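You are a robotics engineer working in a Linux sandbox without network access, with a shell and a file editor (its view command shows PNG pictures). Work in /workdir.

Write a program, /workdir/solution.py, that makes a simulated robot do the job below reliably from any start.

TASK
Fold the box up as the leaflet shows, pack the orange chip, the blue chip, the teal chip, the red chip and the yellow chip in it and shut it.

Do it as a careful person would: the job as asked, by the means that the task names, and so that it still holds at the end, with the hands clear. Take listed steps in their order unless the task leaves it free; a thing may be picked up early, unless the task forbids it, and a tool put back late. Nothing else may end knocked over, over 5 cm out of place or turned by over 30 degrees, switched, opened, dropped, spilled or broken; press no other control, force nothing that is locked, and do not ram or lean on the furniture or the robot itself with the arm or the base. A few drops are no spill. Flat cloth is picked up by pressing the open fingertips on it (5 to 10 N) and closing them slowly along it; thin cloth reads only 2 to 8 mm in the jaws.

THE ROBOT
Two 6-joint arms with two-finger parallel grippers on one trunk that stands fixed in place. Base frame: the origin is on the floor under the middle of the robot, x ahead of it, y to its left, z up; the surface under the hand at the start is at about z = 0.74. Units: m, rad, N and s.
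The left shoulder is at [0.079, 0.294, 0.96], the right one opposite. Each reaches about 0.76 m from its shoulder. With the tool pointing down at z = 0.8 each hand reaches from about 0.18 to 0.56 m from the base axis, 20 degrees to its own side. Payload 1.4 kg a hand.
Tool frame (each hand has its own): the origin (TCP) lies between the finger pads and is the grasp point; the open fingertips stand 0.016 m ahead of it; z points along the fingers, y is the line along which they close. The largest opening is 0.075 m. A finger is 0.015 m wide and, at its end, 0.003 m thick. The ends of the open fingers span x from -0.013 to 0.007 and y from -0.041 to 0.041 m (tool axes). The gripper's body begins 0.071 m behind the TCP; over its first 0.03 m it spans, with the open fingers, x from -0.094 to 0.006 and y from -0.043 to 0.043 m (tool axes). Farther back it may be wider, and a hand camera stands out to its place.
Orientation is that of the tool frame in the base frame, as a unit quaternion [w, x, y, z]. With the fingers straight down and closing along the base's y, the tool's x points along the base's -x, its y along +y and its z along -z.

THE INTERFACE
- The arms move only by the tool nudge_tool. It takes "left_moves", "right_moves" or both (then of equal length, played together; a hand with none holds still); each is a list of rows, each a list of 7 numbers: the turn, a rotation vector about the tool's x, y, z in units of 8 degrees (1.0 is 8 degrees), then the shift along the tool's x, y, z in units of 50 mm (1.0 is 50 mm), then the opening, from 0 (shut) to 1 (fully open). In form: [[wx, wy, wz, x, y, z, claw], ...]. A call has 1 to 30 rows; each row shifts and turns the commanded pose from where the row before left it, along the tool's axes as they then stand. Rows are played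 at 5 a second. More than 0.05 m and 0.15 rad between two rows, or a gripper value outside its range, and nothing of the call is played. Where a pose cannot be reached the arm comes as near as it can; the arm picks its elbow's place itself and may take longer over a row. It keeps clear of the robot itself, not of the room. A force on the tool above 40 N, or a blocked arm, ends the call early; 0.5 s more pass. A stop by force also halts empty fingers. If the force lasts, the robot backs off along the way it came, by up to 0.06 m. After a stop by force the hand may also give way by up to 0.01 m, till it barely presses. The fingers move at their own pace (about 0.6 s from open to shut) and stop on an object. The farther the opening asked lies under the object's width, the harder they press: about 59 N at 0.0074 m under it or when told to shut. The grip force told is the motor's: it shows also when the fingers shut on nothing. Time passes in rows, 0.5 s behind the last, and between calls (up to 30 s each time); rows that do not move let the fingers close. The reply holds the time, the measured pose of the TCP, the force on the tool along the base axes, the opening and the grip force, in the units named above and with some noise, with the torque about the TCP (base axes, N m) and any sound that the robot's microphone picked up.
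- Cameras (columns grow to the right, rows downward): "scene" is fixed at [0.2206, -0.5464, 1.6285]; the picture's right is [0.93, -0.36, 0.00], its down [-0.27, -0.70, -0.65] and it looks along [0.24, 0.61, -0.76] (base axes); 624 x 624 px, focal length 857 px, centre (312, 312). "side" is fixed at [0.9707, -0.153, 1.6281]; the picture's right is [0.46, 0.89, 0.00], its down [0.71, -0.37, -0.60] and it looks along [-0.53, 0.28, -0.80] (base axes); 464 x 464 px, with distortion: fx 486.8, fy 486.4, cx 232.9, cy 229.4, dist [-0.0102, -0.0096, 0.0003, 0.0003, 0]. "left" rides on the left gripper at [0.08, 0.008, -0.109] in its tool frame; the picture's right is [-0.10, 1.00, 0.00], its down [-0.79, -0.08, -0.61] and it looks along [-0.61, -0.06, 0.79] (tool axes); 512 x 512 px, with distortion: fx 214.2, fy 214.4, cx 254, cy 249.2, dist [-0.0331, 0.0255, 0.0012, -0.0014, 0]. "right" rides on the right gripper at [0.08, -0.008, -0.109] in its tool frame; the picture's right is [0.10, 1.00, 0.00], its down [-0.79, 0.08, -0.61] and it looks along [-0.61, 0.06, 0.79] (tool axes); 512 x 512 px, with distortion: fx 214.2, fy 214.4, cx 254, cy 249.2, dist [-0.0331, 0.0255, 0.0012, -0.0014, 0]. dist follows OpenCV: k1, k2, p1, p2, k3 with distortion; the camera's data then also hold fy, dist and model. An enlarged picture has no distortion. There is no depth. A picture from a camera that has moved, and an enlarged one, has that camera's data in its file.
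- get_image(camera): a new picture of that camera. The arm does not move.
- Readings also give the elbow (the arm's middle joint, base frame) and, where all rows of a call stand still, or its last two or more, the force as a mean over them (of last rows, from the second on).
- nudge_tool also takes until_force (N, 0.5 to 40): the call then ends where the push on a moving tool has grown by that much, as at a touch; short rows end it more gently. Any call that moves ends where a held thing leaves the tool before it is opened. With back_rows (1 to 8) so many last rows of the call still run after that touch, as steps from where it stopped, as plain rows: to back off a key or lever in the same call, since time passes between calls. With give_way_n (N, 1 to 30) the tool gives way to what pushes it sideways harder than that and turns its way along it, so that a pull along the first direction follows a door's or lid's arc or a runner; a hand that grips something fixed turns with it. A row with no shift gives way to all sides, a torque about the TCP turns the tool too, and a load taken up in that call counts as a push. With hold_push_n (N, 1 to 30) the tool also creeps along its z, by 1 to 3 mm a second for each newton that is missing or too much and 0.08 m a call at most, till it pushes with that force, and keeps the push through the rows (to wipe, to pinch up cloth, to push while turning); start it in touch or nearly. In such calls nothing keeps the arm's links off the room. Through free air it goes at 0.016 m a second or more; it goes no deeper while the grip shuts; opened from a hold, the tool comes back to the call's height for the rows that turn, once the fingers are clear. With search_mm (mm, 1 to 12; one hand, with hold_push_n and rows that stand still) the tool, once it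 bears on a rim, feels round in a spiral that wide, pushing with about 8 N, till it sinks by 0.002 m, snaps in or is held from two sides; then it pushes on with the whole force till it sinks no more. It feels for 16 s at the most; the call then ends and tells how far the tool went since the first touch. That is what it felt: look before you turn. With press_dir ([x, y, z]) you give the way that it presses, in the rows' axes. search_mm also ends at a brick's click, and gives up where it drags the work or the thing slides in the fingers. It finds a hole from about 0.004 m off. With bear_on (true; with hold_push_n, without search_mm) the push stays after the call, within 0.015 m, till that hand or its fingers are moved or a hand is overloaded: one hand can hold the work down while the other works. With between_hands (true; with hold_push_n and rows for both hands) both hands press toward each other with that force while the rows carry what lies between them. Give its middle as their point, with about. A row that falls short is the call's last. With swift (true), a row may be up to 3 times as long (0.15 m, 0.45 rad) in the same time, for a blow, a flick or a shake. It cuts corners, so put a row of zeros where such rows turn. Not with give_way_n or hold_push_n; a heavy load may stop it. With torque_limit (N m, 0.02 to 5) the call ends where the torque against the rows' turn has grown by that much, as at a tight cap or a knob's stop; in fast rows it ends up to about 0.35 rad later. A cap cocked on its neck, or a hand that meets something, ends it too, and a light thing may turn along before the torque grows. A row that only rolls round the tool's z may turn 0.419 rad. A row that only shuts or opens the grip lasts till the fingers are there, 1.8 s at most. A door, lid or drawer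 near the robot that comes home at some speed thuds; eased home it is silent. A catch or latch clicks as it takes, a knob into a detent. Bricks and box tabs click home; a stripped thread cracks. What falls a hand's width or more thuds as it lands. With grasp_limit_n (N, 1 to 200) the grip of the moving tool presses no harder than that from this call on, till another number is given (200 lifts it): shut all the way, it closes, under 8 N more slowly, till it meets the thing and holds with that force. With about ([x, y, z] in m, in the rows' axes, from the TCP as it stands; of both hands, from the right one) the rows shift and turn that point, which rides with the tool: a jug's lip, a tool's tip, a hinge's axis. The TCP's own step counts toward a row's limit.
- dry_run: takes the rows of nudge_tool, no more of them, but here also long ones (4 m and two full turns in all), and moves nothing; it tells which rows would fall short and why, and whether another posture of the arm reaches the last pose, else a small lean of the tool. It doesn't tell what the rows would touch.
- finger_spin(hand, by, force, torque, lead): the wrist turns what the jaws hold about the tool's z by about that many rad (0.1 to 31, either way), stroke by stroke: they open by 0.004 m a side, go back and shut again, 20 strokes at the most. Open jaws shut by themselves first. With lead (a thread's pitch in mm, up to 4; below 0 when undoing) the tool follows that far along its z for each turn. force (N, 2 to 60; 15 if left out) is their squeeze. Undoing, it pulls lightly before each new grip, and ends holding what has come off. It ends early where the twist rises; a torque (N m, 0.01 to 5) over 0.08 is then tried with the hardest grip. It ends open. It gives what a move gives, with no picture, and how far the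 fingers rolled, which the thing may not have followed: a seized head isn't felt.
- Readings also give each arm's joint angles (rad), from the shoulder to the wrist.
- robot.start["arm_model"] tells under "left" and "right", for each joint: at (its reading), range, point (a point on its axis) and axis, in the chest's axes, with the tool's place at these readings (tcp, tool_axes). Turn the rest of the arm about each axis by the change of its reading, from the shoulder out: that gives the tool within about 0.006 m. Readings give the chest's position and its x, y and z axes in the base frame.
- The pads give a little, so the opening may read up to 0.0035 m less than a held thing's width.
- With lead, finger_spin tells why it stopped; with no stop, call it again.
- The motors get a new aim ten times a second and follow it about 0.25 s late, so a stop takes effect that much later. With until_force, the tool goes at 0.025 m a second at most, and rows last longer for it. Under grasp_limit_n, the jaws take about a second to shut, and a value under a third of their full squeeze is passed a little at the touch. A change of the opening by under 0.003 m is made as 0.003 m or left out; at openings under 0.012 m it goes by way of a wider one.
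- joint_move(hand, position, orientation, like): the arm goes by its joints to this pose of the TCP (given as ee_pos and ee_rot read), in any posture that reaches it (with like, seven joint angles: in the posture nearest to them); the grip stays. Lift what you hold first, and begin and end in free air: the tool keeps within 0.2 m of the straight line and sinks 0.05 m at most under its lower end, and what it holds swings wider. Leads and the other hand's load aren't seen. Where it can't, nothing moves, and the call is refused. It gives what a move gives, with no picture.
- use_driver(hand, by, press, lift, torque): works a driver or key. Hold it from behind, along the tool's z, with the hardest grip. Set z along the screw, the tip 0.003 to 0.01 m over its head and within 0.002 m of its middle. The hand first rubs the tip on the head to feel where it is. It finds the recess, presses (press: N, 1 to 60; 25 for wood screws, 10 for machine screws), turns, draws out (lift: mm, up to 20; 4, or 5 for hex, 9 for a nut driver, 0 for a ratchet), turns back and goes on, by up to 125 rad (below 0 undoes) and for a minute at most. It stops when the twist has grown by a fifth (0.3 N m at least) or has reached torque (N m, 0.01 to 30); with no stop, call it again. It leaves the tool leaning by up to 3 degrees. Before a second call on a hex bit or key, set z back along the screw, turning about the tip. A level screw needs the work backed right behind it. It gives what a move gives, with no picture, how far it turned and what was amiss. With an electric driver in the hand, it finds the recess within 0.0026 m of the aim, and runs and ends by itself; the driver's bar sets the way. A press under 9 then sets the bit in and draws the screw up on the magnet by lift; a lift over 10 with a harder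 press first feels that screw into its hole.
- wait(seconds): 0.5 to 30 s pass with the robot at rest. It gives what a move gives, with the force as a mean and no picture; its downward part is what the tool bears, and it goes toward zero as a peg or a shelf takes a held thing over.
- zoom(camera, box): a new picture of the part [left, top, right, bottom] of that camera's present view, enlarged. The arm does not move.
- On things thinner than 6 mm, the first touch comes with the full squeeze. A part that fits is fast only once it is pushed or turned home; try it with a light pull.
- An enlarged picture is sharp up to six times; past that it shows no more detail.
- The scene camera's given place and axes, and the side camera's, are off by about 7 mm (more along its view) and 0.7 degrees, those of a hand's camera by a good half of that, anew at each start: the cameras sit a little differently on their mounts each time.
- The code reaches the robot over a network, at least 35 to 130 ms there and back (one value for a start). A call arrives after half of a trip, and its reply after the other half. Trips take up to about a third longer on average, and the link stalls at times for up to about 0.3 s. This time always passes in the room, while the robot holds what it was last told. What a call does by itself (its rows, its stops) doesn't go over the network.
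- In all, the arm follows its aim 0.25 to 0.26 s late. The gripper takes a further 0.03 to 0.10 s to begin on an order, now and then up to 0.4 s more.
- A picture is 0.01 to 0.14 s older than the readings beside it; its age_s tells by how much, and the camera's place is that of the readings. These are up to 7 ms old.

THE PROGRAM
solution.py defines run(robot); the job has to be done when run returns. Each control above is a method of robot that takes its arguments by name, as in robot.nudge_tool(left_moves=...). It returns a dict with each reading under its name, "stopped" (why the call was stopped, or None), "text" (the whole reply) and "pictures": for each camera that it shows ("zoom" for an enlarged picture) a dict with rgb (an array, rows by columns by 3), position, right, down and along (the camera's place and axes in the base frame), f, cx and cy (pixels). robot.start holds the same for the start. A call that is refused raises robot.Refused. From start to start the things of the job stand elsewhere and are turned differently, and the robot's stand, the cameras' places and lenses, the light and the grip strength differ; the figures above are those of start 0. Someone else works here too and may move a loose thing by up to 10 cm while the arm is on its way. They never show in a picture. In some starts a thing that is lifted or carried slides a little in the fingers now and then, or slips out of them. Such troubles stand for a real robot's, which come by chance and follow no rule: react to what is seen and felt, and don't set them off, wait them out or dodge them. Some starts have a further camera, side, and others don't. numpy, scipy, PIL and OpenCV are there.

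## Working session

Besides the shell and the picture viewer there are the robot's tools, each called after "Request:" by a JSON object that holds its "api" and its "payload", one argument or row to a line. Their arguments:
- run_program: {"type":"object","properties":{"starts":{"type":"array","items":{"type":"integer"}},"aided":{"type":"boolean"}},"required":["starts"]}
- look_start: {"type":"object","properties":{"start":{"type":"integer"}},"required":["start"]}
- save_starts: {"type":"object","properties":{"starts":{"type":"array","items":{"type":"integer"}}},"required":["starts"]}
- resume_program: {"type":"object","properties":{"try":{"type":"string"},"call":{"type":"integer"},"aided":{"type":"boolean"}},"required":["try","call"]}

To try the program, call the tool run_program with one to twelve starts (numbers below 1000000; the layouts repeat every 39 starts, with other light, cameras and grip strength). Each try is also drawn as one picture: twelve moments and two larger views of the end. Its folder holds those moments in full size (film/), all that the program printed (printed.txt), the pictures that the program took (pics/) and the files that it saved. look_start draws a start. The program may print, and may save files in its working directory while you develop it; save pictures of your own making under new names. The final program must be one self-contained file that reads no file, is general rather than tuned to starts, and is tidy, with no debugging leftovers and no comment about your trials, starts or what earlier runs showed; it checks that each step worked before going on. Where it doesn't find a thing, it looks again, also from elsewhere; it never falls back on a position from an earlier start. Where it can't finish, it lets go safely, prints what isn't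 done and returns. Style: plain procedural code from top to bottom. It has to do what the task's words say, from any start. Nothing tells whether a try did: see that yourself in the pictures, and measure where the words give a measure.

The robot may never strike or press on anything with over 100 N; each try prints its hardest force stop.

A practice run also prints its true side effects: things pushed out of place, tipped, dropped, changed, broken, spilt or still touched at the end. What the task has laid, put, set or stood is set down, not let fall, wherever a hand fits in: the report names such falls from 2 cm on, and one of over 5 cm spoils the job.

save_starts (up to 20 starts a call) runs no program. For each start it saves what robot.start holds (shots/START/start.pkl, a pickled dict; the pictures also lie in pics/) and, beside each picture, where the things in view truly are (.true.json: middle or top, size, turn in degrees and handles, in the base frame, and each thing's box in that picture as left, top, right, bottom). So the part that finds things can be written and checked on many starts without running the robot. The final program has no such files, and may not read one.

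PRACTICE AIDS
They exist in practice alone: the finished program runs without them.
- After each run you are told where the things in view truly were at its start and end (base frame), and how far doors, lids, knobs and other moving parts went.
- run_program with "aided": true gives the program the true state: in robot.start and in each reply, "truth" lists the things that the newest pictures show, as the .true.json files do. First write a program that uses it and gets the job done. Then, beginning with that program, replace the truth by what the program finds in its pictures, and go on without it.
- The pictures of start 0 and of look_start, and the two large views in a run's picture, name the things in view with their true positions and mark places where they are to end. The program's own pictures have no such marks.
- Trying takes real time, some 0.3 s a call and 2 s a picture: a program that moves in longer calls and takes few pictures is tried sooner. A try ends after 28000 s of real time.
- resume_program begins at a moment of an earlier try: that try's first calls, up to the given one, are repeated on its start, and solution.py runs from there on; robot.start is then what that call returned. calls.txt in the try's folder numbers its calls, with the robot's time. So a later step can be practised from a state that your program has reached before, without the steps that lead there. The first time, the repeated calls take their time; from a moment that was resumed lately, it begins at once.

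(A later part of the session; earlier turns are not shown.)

View /tmp/m.png

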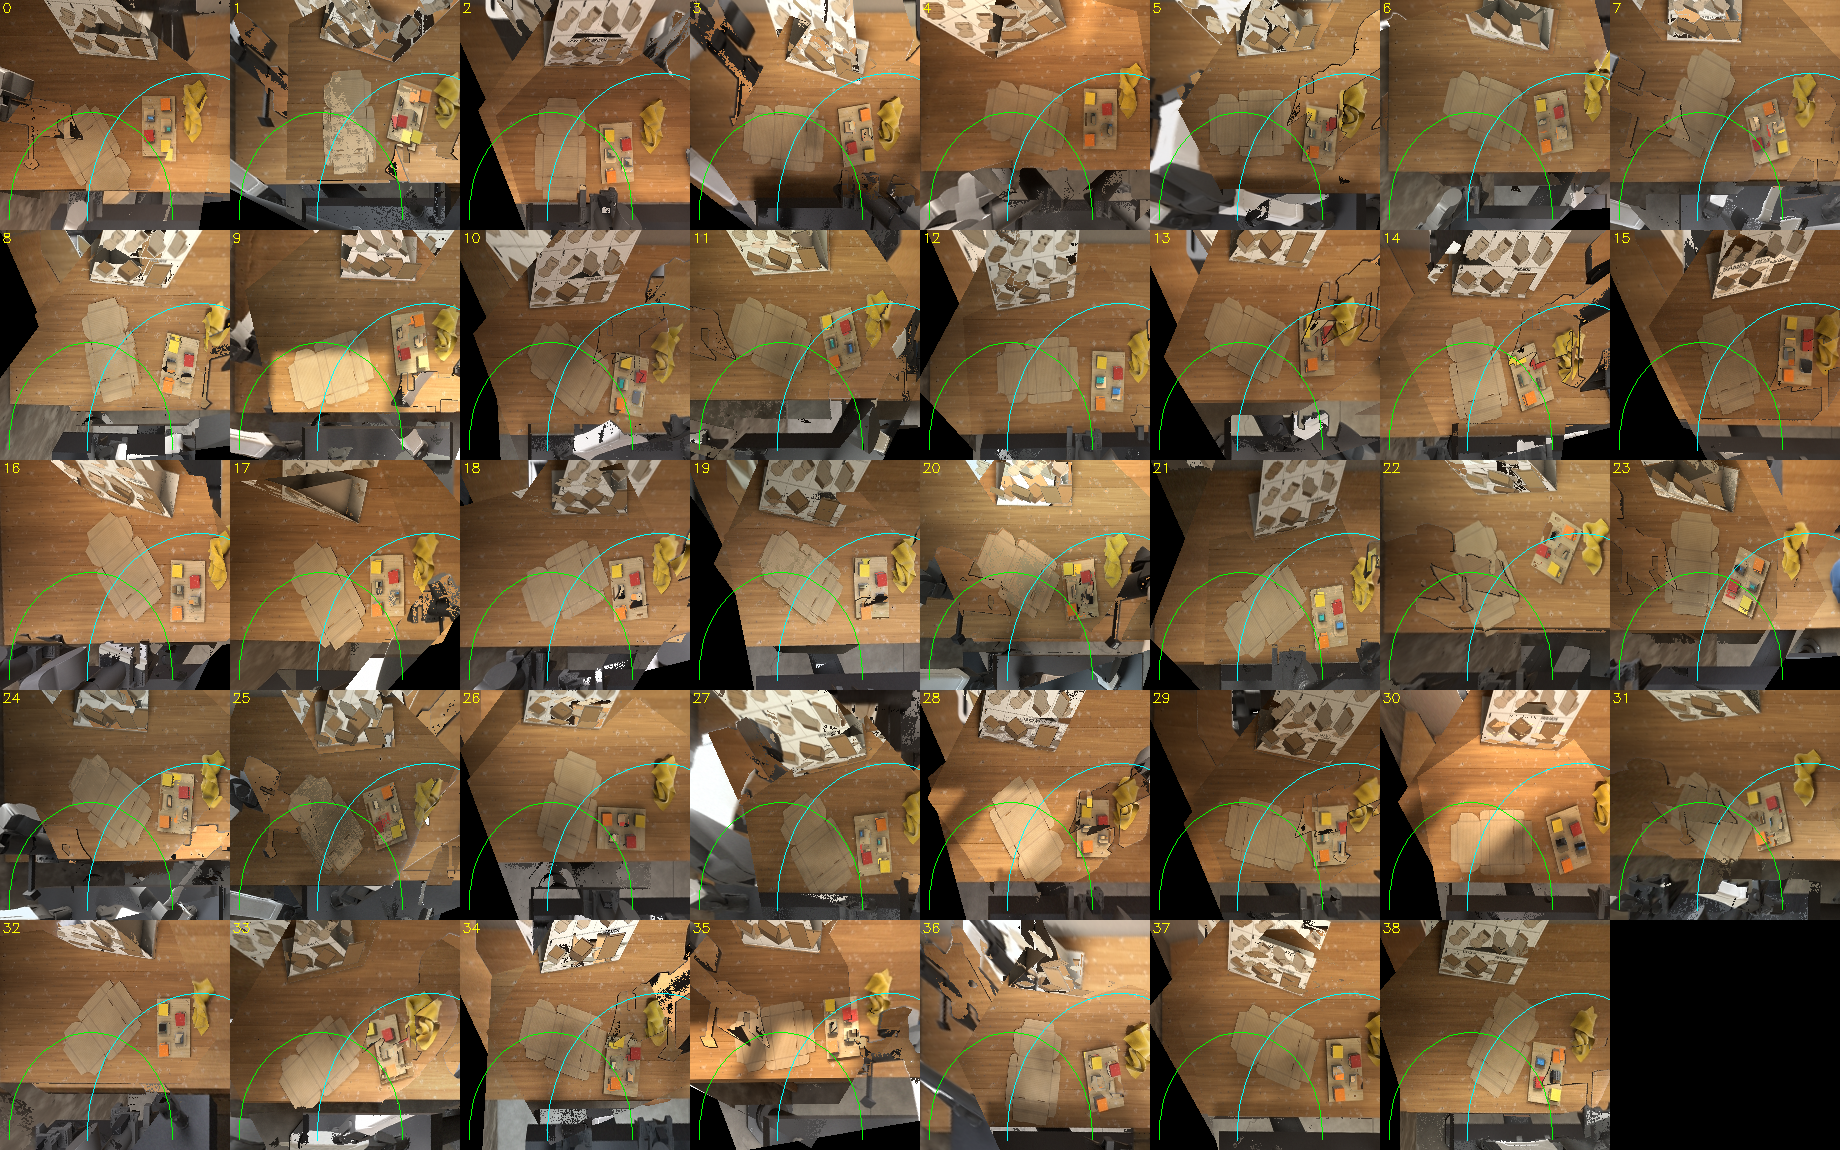

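```bash
cd /workdir; ls dev; wc -l dev/*.py
```

```text
b.sh
base.py
cal12.pkl
cal37.pkl
dbg.py
e1.py
e2.py
e3.py
h.py
mkcal.py
mont.py
mv.py
mv0.py
see.py
v.sh
  127 dev/base.py
   14 dev/dbg.py
   17 dev/e1.py
   45 dev/e2.py
   20 dev/e3.py
   49 dev/h.py
   23 dev/mkcal.py
   10 dev/mont.py
  112 dev/mv.py
   53 dev/mv0.py
  102 dev/see.py
  572 total
```

```bash
cd /workdir/dev; cat base.py mv.py h.py e3.py; cat b.sh v.sh
```

```text
import math
import numpy as np
import cv2
from scipy.spatial.transform import Rotation

TABLE = 0.74
CARD = 0.003
UP = np.array([0.0, 0.0, 1.0])


def unit(v):
    v = np.asarray(v, float)
    return v / np.linalg.norm(v)


def turn(vec):
    return cv2.Rodrigues(np.asarray(vec, float))[0]


def turn_of(R):
    return Rotation.from_matrix(R).as_rotvec()


def frame(R=np.eye(3), p=(0, 0, 0)):
    T = np.eye(4)
    T[:3, :3], T[:3, 3] = R, p
    return T


def inverse(T):
    return frame(T[:3, :3].T, -T[:3, :3].T @ T[:3, 3])


def apply(T, pts):
    return np.asarray(pts, float) @ T[:3, :3].T + T[:3, 3]


def hinge(point, axis, angle):
    R = turn(np.asarray(axis, float) * angle)
    return frame(R, point - R @ point)


def flat_pose(x, y, yaw, z=TABLE + CARD / 2):
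    return frame(turn(UP * yaw), (x, y, z))


def read_pose(reply, hand):
    w, x, y, z = reply[hand + "_ee_rot"]
    return frame(Rotation.from_quat([x, y, z, w]).as_matrix(), reply[hand + "_ee_pos"])


def make_panels():
    """name: (parent, point on the crease, crease axis, outline); the flat blank in m, x right, y to the lid."""
    def whole(half):
        return half + [(-x, y) for x, y in half[::-1]]
    panels = {
        "base": (None, (0, 0), (1, 0), whole([(96.5, -69), (96.5, 69)])),
        "front": ("base", (0, -69), (-1, 0), whole([(97.9, -114.2), (97.9, -76), (96.5, -69)])),
        "top": ("front", (0, -114.2), (-1, 0), whole([(93.3, -120.9), (93.6, -114.2)])),
        "inner": ("top", (0, -120.9), (-1, 0), whole([(35.2, -162.5), (37, -165.5), (68.8, -165.5), (70.6, -162.5),
                                                      (90.9, -162.5), (93.3, -120.9)])),
        "back": ("base", (0, 69), (1, 0), whole([(96.5, 69), (96.5, 114)])),
        "lid": ("back", (0, 114), (1, 0), whole([(92.5, 114), (92.5, 242.2)])),
        "flap": ("lid", (0, 242.2), (1, 0), whole([(87.3, 242.2), (75.8, 278.8)])),
    }
    for tag, s in (("R", 1), ("L", -1)):
        def own(pts):
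            return [(s * x, y) for x, y in pts][::s]
        panels["side" + tag] = ("base", (s * 96.5, 0), (0, -s), own([(96.5, -65.8), (141.5, -65.8), (141.5, 65.8), (96.5, 65.8)]))
        panels["fear" + tag] = ("side" + tag, (0, -65.6), (-1, 0),
                                own([(99.8, -123.4), (129.4, -123.4), (139.4, -103.8), (139.4, -65.6), (99.8, -65.6)]))
        panels["bear" + tag] = ("side" + tag, (0, 65.6), (1, 0),
                                own([(99.8, 65.6), (139.6, 65.6), (139.6, 98.1), (129.6, 117.9), (99.8, 117.9)]))
        panels["wing" + tag] = ("lid", (s * 92.3, 0), (0, -s),
                                own([(92.3, 120.2), (99, 121.7), (106.5, 127), (114.1, 135), (129.3, 162.1), (129.3, 221.1), (92.3, 235.5)]))
    return {n: (par, np.r_[pt, 0] / 1000, np.r_[ax, 0.0], np.array(poly) / 1000) for n, (par, pt, ax, poly) in panels.items()}


PANELS = make_panels()
CREASES = [n for n in PANELS if n != "base"]
SLOTS = [np.array([(s * 34.7, -64.2), (s * 71.6, -64.2), (s * 71.6, -59.8), (s * 34.7, -59.8)][::-s]) / 1000 for s in (1, -1)]


def panel_frames(pose, angles):
    """For each panel, the map from flat-blank coordinates to the base frame."""
    out = {}
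    for name, (parent, point, axis, _) in PANELS.items():
        out[name] = pose if parent is None else out[parent] @ hinge(point, axis, angles.get(name, 0.0))
    return out


def camera_pose(pic):
    R = np.array([pic["right"], pic["down"], pic["along"]], float).T
    u, _, vt = np.linalg.svd(R)
    return frame(u @ vt, pic["position"])


def project(pic, pts):
    """Pixel (column, row) of points given in the camera's own axes."""
    z = np.maximum(pts[..., 2], 1e-3)
    x, y = pts[..., 0] / z, pts[..., 1] / z
    if "dist" in pic:
        k1, k2, p1, p2, k3 = pic["dist"]
        x, y = np.clip(x, -2, 2), np.clip(y, -2, 2)
        r2 = x * x + y * y
        g = 1 + r2 * (k1 + r2 * (k2 + r2 * k3))
        x, y = x * g + 2 * p1 * x * y + p2 * (r2 + 2 * x * x), y * g + p1 * (r2 + 2 * y * y) + 2 * p2 * x * y
    return np.stack([pic["cx"] - 0.5 + pic["f"] * x, pic["cy"] - 0.5 + pic.get("fy", pic["f"]) * y], -1)


def arm_pose(model, q):
    """Tool pose in the chest's axes for seven joint readings, and each joint's present point and axis."""
    T, joints = np.eye(4), []
    for at, point, axis, angle in zip(model["at"], model["point"], model["axis"], q):
        point, axis = np.array(point), np.array(axis)
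        if axis.any():
            axis = unit(axis)
            joints.append((apply(T, point), T[:3, :3] @ axis))
            T = T @ hinge(point, axis, angle - at)
    u, _, vt = np.linalg.svd(np.array(model["tool_axes"]).T)
    return T @ frame(u @ vt, model["tcp"]), joints


def tool_axes(heading, pitch=0.0, lean=0.0):
    """Fingers down with the camera looking toward heading; pitch swings the tips that way, lean to its left."""
    down = np.array([[-1.0, 0, 0], [0, 1, 0], [0, 0, -1]])
    return turn(UP * heading) @ turn([lean, 0, 0]) @ turn([0, -pitch, 0]) @ down
import pickle, os, re
D = math.radians
S = {}
IDX = [0, 1, 3, 4, 5, 6]
CHEST = frame(p=(0, 0, 0.96))
SAG = np.radians([0, 0.04, 0.1, 0.6, 0.4, 0])
def log(*a):
    with open("log.txt", "a") as f: print(*a, file=f)

def setup(robot):
    n = os.getcwd().split("start")[-1]
    cal = pickle.load(open(f"/workdir/dev/cal{n}.pkl", "rb"))
    st = robot.start
    S.update(robot=robot, last=st, model=cal["model"], off=cal["off"], shift=cal["shift"], mount=cal["mount"], fixed=cal["fixed"], aim={h: read_pose(st, h) for h in ("left", "right")},
             claw={h: float(np.clip(st[h+"_finger_gap"]/0.075 if st[h+"_grip_force"]<5 else 0,0,1)) for h in ("left", "right")}, log=[])
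    S["q"] = {h: np.array(st[h + "_joint angles"]) for h in S["aim"]}

def sag(model, q):
    T, J = arm_pose(model, q)
    masses = [(1.47, (J[1][0] + J[2][0]) / 2, 2), (0.98, (J[2][0] + J[3][0]) / 2, 3), (0.47, J[4][0], 4), (0.4, J[5][0], 5), (0.7, apply(T, [-.04, 0, -.1]), 6)]
    g = np.zeros(6)
    for j, (p0, a) in enumerate(J):
        m = sum(w * (p - p0) for w, p, k in masses if j < k)
        g[j] = -9.81 * (a[0] * m[1] - a[1] * m[0])
    return SAG * g

def ik(hand, T, q=None):
    m = S["model"][hand]; lo, hi = np.array(m["range"]).T; lo[3] = max(lo[3], 0.1)
    w = apply(T, [-.044, 0, -.19]) - [.06, .3 if hand == "left" else -.3, 0]; az = math.atan2(w[1], w[0])
    y = T[:3, 1]; roll = (az - math.atan2(-y[0], y[1]) + math.pi) % (2 * math.pi) - math.pi
    q = np.array([az, .6, 0, 1.4, 1.0, 1.57, roll])
    for i in range(60):
        A, J = arm_pose(m, q); A = CHEST @ A
        e = np.r_[T[:3, 3] - A[:3, 3], 0.2 * turn_of(T[:3, :3] @ A[:3, :3].T)]
        if np.linalg.norm(e) < 1e-5: break
        Jm = np.array([np.r_[np.cross(a, A[:3, 3] - CHEST[:3, 3] - p), 0.2 * a] for p, a in J]).T
        d = np.linalg.solve(Jm.T @ Jm + 1e-5 * np.eye(6), Jm.T @ e)
        q[IDX] += d * min(1, 0.4 / (abs(d).max() + 1e-9)); q = np.clip(q, lo - .05, hi + .05)
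    return q, np.linalg.norm(e)

def true_pose(hand, r=None):
    r = r or S["last"]; q = np.array(r[hand + "_joint angles"]); m = S["model"][hand]; q2 = q.copy(); q2[IDX] += S["off"][hand] + sag(m, q)
    return S["shift"][hand] @ CHEST @ arm_pose(m, q2)[0] @ inverse(CHEST @ arm_pose(m, q)[0]) @ read_pose(r, hand)

def to_aim(hand, T):
    q, e = ik(hand, inverse(S["shift"][hand]) @ T, S["q"][hand]); m = S["model"][hand]; S["q"][hand] = q.copy()
    q[IDX] -= S["off"][hand] + sag(m, q); lo, hi = np.array(m["range"]).T
    if e > .001 or (q < lo).any() or (q > hi).any(): raise RuntimeError(f"out of reach {hand} {T[:3, 3].round(3)} {q.round(2)} {e:.4f}")
    return CHEST @ arm_pose(m, q)[0]

def rows_to(a, b, c0, c1, step, swing):
    w = turn_of(a[:3, :3].T @ b[:3, :3])
    n = max(1, math.ceil(np.linalg.norm(b[:3, 3] - a[:3, 3]) / step), math.ceil(np.linalg.norm(w) / swing))
    return [(frame(a[:3, :3] @ turn(w * k / n), a[:3, 3] + (b[:3, 3] - a[:3, 3]) * k / n), c0 + (c1 - c0) * k / n) for k in range(1, n + 1)]

def move(hand, poses, gap=None, step=0.03, swing=0.12, **kw):
    if isinstance(poses, np.ndarray): poses = [poses]
    claws = [g / .075 for g in gap] if isinstance(gap, (list, tuple, np.ndarray)) else [S["claw"][hand] if gap is None else gap / .075] * len(poses)
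    path, a, c = [], S["aim"][hand], claws[0]
    for b, c1 in zip(poses, claws):
        b = to_aim(hand, b); b[:3, 3] += S.setdefault("bias", {}).get(hand, 0)
        path += rows_to(a, b, c, c1, step, swing); a, c = b, c1
    S.setdefault("goal", {})[hand] = poses[-1]
    for i in range(0, len(path), 30):
        rows, a = [], S["aim"][hand]
        for b, c in path[i:i + 30]:
            d = inverse(a) @ b
            rows.append([*map(float, turn_of(d[:3, :3]) / math.radians(8)), *map(float, d[:3, 3] / 0.05), float(np.clip(c,0,1))]); a = b
        r = S["last"] = S["robot"].nudge_tool(**{hand + "_moves": rows}, **kw)
        S["aim"][hand], S["claw"][hand] = a, float(np.clip(c,0,1))
        note = " ".join(l for l in r["text"].split("\n") if l and not re.match(r"(stops so|time|left_|right_|chest|truth|\w+ joints allow)", l))
        if note: log("   >", note[:200])
        if r["stopped"] or "out of reach" in r["text"]:
            S["aim"][hand] = read_pose(r, hand); S["bias"][hand] = 0; S["stops"] = S.get("stops", 0) + 1
            if S["stops"] > 5: raise RuntimeError("too many stops")
            break
    return r

def settle(hand, T, gap=None):
    """Go to T in free air and fold what is left of the error into the aim."""
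    move(hand, [T] * 4, gap)
    A = true_pose(hand); E = T @ inverse(A)
    S["aim"][hand] = inverse(E) @ S["aim"][hand]
    return move(hand, [T] * 2, gap)

def snap(cam, tag=""):
    r = S["robot"].get_image(camera=cam)
    S["log"].append(dict(tag=tag, cam=cam, pic=r["pictures"][cam], state={k: v for k, v in S["last"].items() if k != "pictures"}, truth=r.get("truth")))
    return r["pictures"][cam]

def zoom_on(cam, P, half):
    p = S["fixed"][cam]
    c = apply(inverse(camera_pose(p)), P); u, v = project(p, c); h = max(p["f"] * half / c[2], 20); n = p["rgb"].shape[0]
    u, v = np.clip([u, v], h, n - h)
    return S["robot"].zoom(camera=cam, box=[int(u - h), int(v - h), int(u + h), int(v + h)])

def zoom_hand(hand, box=(130, 110, 380, 360)):
    return S["robot"].zoom(camera=hand, box=list(box))

def dump():
    pickle.dump(dict(log=S["log"], start=S["robot"].start), open("log.pkl", "wb"))

def true_box(r):
    b = [t for t in r["truth"] if t["name"] == "box"][0]
    return flat_pose(*b["centre"][:2], math.radians(b["yaw"]))

def tell(tag, hand="left", r=None):
    T = true_pose(hand); r0 = S["last"]; r = r or r0
    parts = " ".join(f'{t["name"][4:].replace("left ","L").replace("right ","R").replace(" ","")}={t["now"]:.0f}' for t in r.get("truth", []) if "now" in t and abs(t["now"]) > .5)
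    b = [f'box {t["centre"]} {t["yaw"]:.0f} tilt {t["tilt"]}' for t in r.get("truth", []) if t["name"] == "box"]
    G = S.get("goal", {}).get(hand, T)
    log(tag, f'{r0["time"]}s', "err", np.round((T[:3, 3] - G[:3, 3]) * 1000, 1), np.degrees(turn_of(T[:3,:3]@G[:3,:3].T)).round(0), "F", np.round(r0.get(hand + "_mean force", r0[hand + "_contact_force"]),0), "gap", round(r0[hand + "_finger_gap"]*1000,1), r0[hand+"_grip_force"], r0["stopped"] or "", parts, *b, *[l for l in r0["text"].split("\n") if "sound" in l or "hear" in l])
TIP = 0.016
def jaws(B, heading, a, b):
    a, b = apply(B, a), apply(B, b); y = unit(b - a); R0 = B[:3, :3] @ tool_axes(heading)
    y = y * np.sign(y @ R0[:, 1]); x = unit(R0[:, 0] - y * (y @ R0[:, 0])); R = np.c_[x, y, np.cross(x, y)]
    return frame(R, (a + b) / 2 - R[:, 2] * TIP), np.linalg.norm(b - a)
def lifted(T, dz): return frame(T[:3, :3], T[:3, 3] + [0, 0, dz])
def back(T, d): return T @ frame(p=(0, 0, -d))
def angle(name):
    for t in S["last"]["truth"]:
        if t["name"] == "box " + name: return t["now"]
def watch(hand, P, half):
    """Zoom of a hand camera on a true point."""
    p = S["robot"].start["pictures"].get(hand) if hand not in S["fixed"] else S["fixed"][hand]
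    if p is None: p = S["fixed"][hand] = S["robot"].get_image(camera=hand)["pictures"][hand]
    c = apply(inverse(true_pose(hand) @ S["mount"][hand]), P); u, v = project(p, c); h = max(p["f"] * half / c[2], 16)
    u, v = np.clip([u, v], h, 512 - h)
    return S["robot"].zoom(camera=hand, box=[int(u - h), int(v - h), int(u + h), int(v + h)])
def crease(B, x, y, out):
    return B @ frame(turn(UP * D(out)), (x, y, 0))
def best_heading(C, h="left"):
    v = C[:3, :3].T @ (C[:3, 3] - [.06, .3 if h == "left" else -.3, 0])
    return D(90) if v[1] > 0 else D(-90)
def scoop(name, place, L, dz, d0, top=36, h="left"):
    out = []; C = crease(true_box(S["last"]), *place); hd = best_heading(C)
    def at(d, r, th, dz): return jaws(C, hd, (-d, 0, .0015 + dz), (r * math.cos(D(th)), 0, -.0015 + dz + r * math.sin(D(th))))
    def go(d, e, th, n=1, gap=None):
        T, g = at(d, L + e, th, dz); r = move(h, [T] * n, gap or g); out.append(f'{th}:{angle(name):.0f}/{r[h + "_grip_force"]:.0f}/{r[h + "_contact_force"][2]:.0f}'); return T, gap or g
    T, g = at(d0 + .006, L + .004, 0, .008)
    move(h, lifted(T, .03), g); settle(h, T, g)
    go(d0 + .006, .004, 0, 3); go(d0 + .003, .001, 0); go(d0 + .0015, -.0005, 0); T, g = go(d0, -.002, 2)
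    for ths in ((5, 9, 13, 18), (23, 28, 32), (36, 40)):
        Ts = [at(d0, L - .001, th, dz)[0] for th in ths]; r = move(h, Ts, g); T = Ts[-1]
        out.append(f'{ths[-1]}:{angle(name):.0f}/{r[h + "_grip_force"]:.0f}/{r[h + "_contact_force"][2]:.0f}')
    move(h, [lifted(T, .010)], g + .01); move(h, lifted(T, .04), .07)
    log(name, *out, "rest", angle(name))
def fork(C, hd, th, r):
    return jaws(C, hd, *[(r * math.cos(D(th)) - e * math.sin(D(th)), 0, r * math.sin(D(th)) + e * math.cos(D(th))) for e in (.001, -.001)])[0]
def rescoop(name, place, L, dz, top=50, h="left"):
    out = []; C = crease(true_box(S["last"]), *place); hd = best_heading(C)
    def at(d, r, th, dz): return jaws(C, hd, (-d, 0, .0015 + dz), (r * math.cos(D(th)), 0, -.0015 + dz + r * math.sin(D(th))))
    def go(*rows):
        P = [at(d, L + e, th, dz) for d, e, th in rows]; r = move(h, [p[0] for p in P], [p[1] for p in P])
        out.append(f'{rows[-1][2]}:{angle(name):.0f}/{r[h + "_grip_force"]:.0f}/{r[h + "_contact_force"][2]:.0f}'); return P[-1]
    T, g = at(.020, L + .004, 0, .008)
    move(h, lifted(T, .03), g); settle(h, T, g)
    go(*[(.020, .004, 0)] * 3); go((.017, .001, 0)); go((.0155, -.0005, 0), (.014, -.002, 1))
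    for a in range(0, top, 10): T, g = go((.014 - .00022 * (a + 5), -.002, a + 5), (.014 - .00022 * (a + 10), -.002, a + 10))
    move(h, [lifted(T, .010)], g + .01); move(h, lifted(T, .04), .07)
    log(name, *out, "rest", angle(name))
def run(robot):
    setup(robot); h = "left"; S["claw"][h] = 1
    name, place = "lid flap", (0, .2422, 90)
    C = crease(true_box(S["last"]), *place); hd = best_heading(C)
    def under(x, g, z=.002): return jaws(C, hd, (x - g * .707, 0, z + g * .707), (x, 0, z))[0]
    settle(h, lifted(under(.047, .025), .02), .025); settle(h, under(.047, .025, .004), .025); tell("ready")
    move(h, [under(.037, .025), under(.030, .025), under(.027, .025, .002)], .025); tell("in")
    P = [(.026, .019, .002), (.024, .013, .003), (.021, .008, .006), (.018, .005, .010)]
    for p in P: move(h, under(*p), p[1]); tell("closing")
    zoom_hand(h); a0 = 45; r = .02
    for th in (60, 90, 110, 130):
        move(h, [fork(C, hd, a, r) for a in np.linspace(a0, th, 7)] + [fork(C, hd, th, r)] * 2, .005); tell(f"fork {th}")
        if th == 60: a0 = th; continue
        a0 = max(45, th - 35); r = .01
        move(h, [fork(C, hd, a0, .02)] * 4, .04); tell("released")
        if th == 90: S["last"] = robot.wait(seconds=20); tell("20 s")
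        C = crease(true_box(S["last"]), *place); a0 = angle(name)
        if th < 130: move(h, [fork(C, hd, a0, r)] * 3, .04); move(h, [fork(C, hd, a0, r)] * 3, .005)
    move(h, back(fork(C, hd, a0, .02), .06)); tell("out")
    S["last"] = robot.wait(seconds=30); tell("30 s")
#!/bin/bash
cd /workdir/dev; for f in "$@"; do cat $f.py; echo; echo; done > ../solution.py; python3 -m py_compile ../solution.py
#!/bin/bash
d=$(ls -d /workdir/runs/* | tail -1); echo $d; head -${3:-45} $d/log.txt 2>/dev/null | cut -c1-220; tail -3 $d/printed.txt | cut -c1-300
f=$(ls $d/pics/*.png | grep -v '/000_'); [ -n "$f" ] && python3 /workdir/dev/mont.py /tmp/m.png ${1:-4} ${2:-400} $f
```

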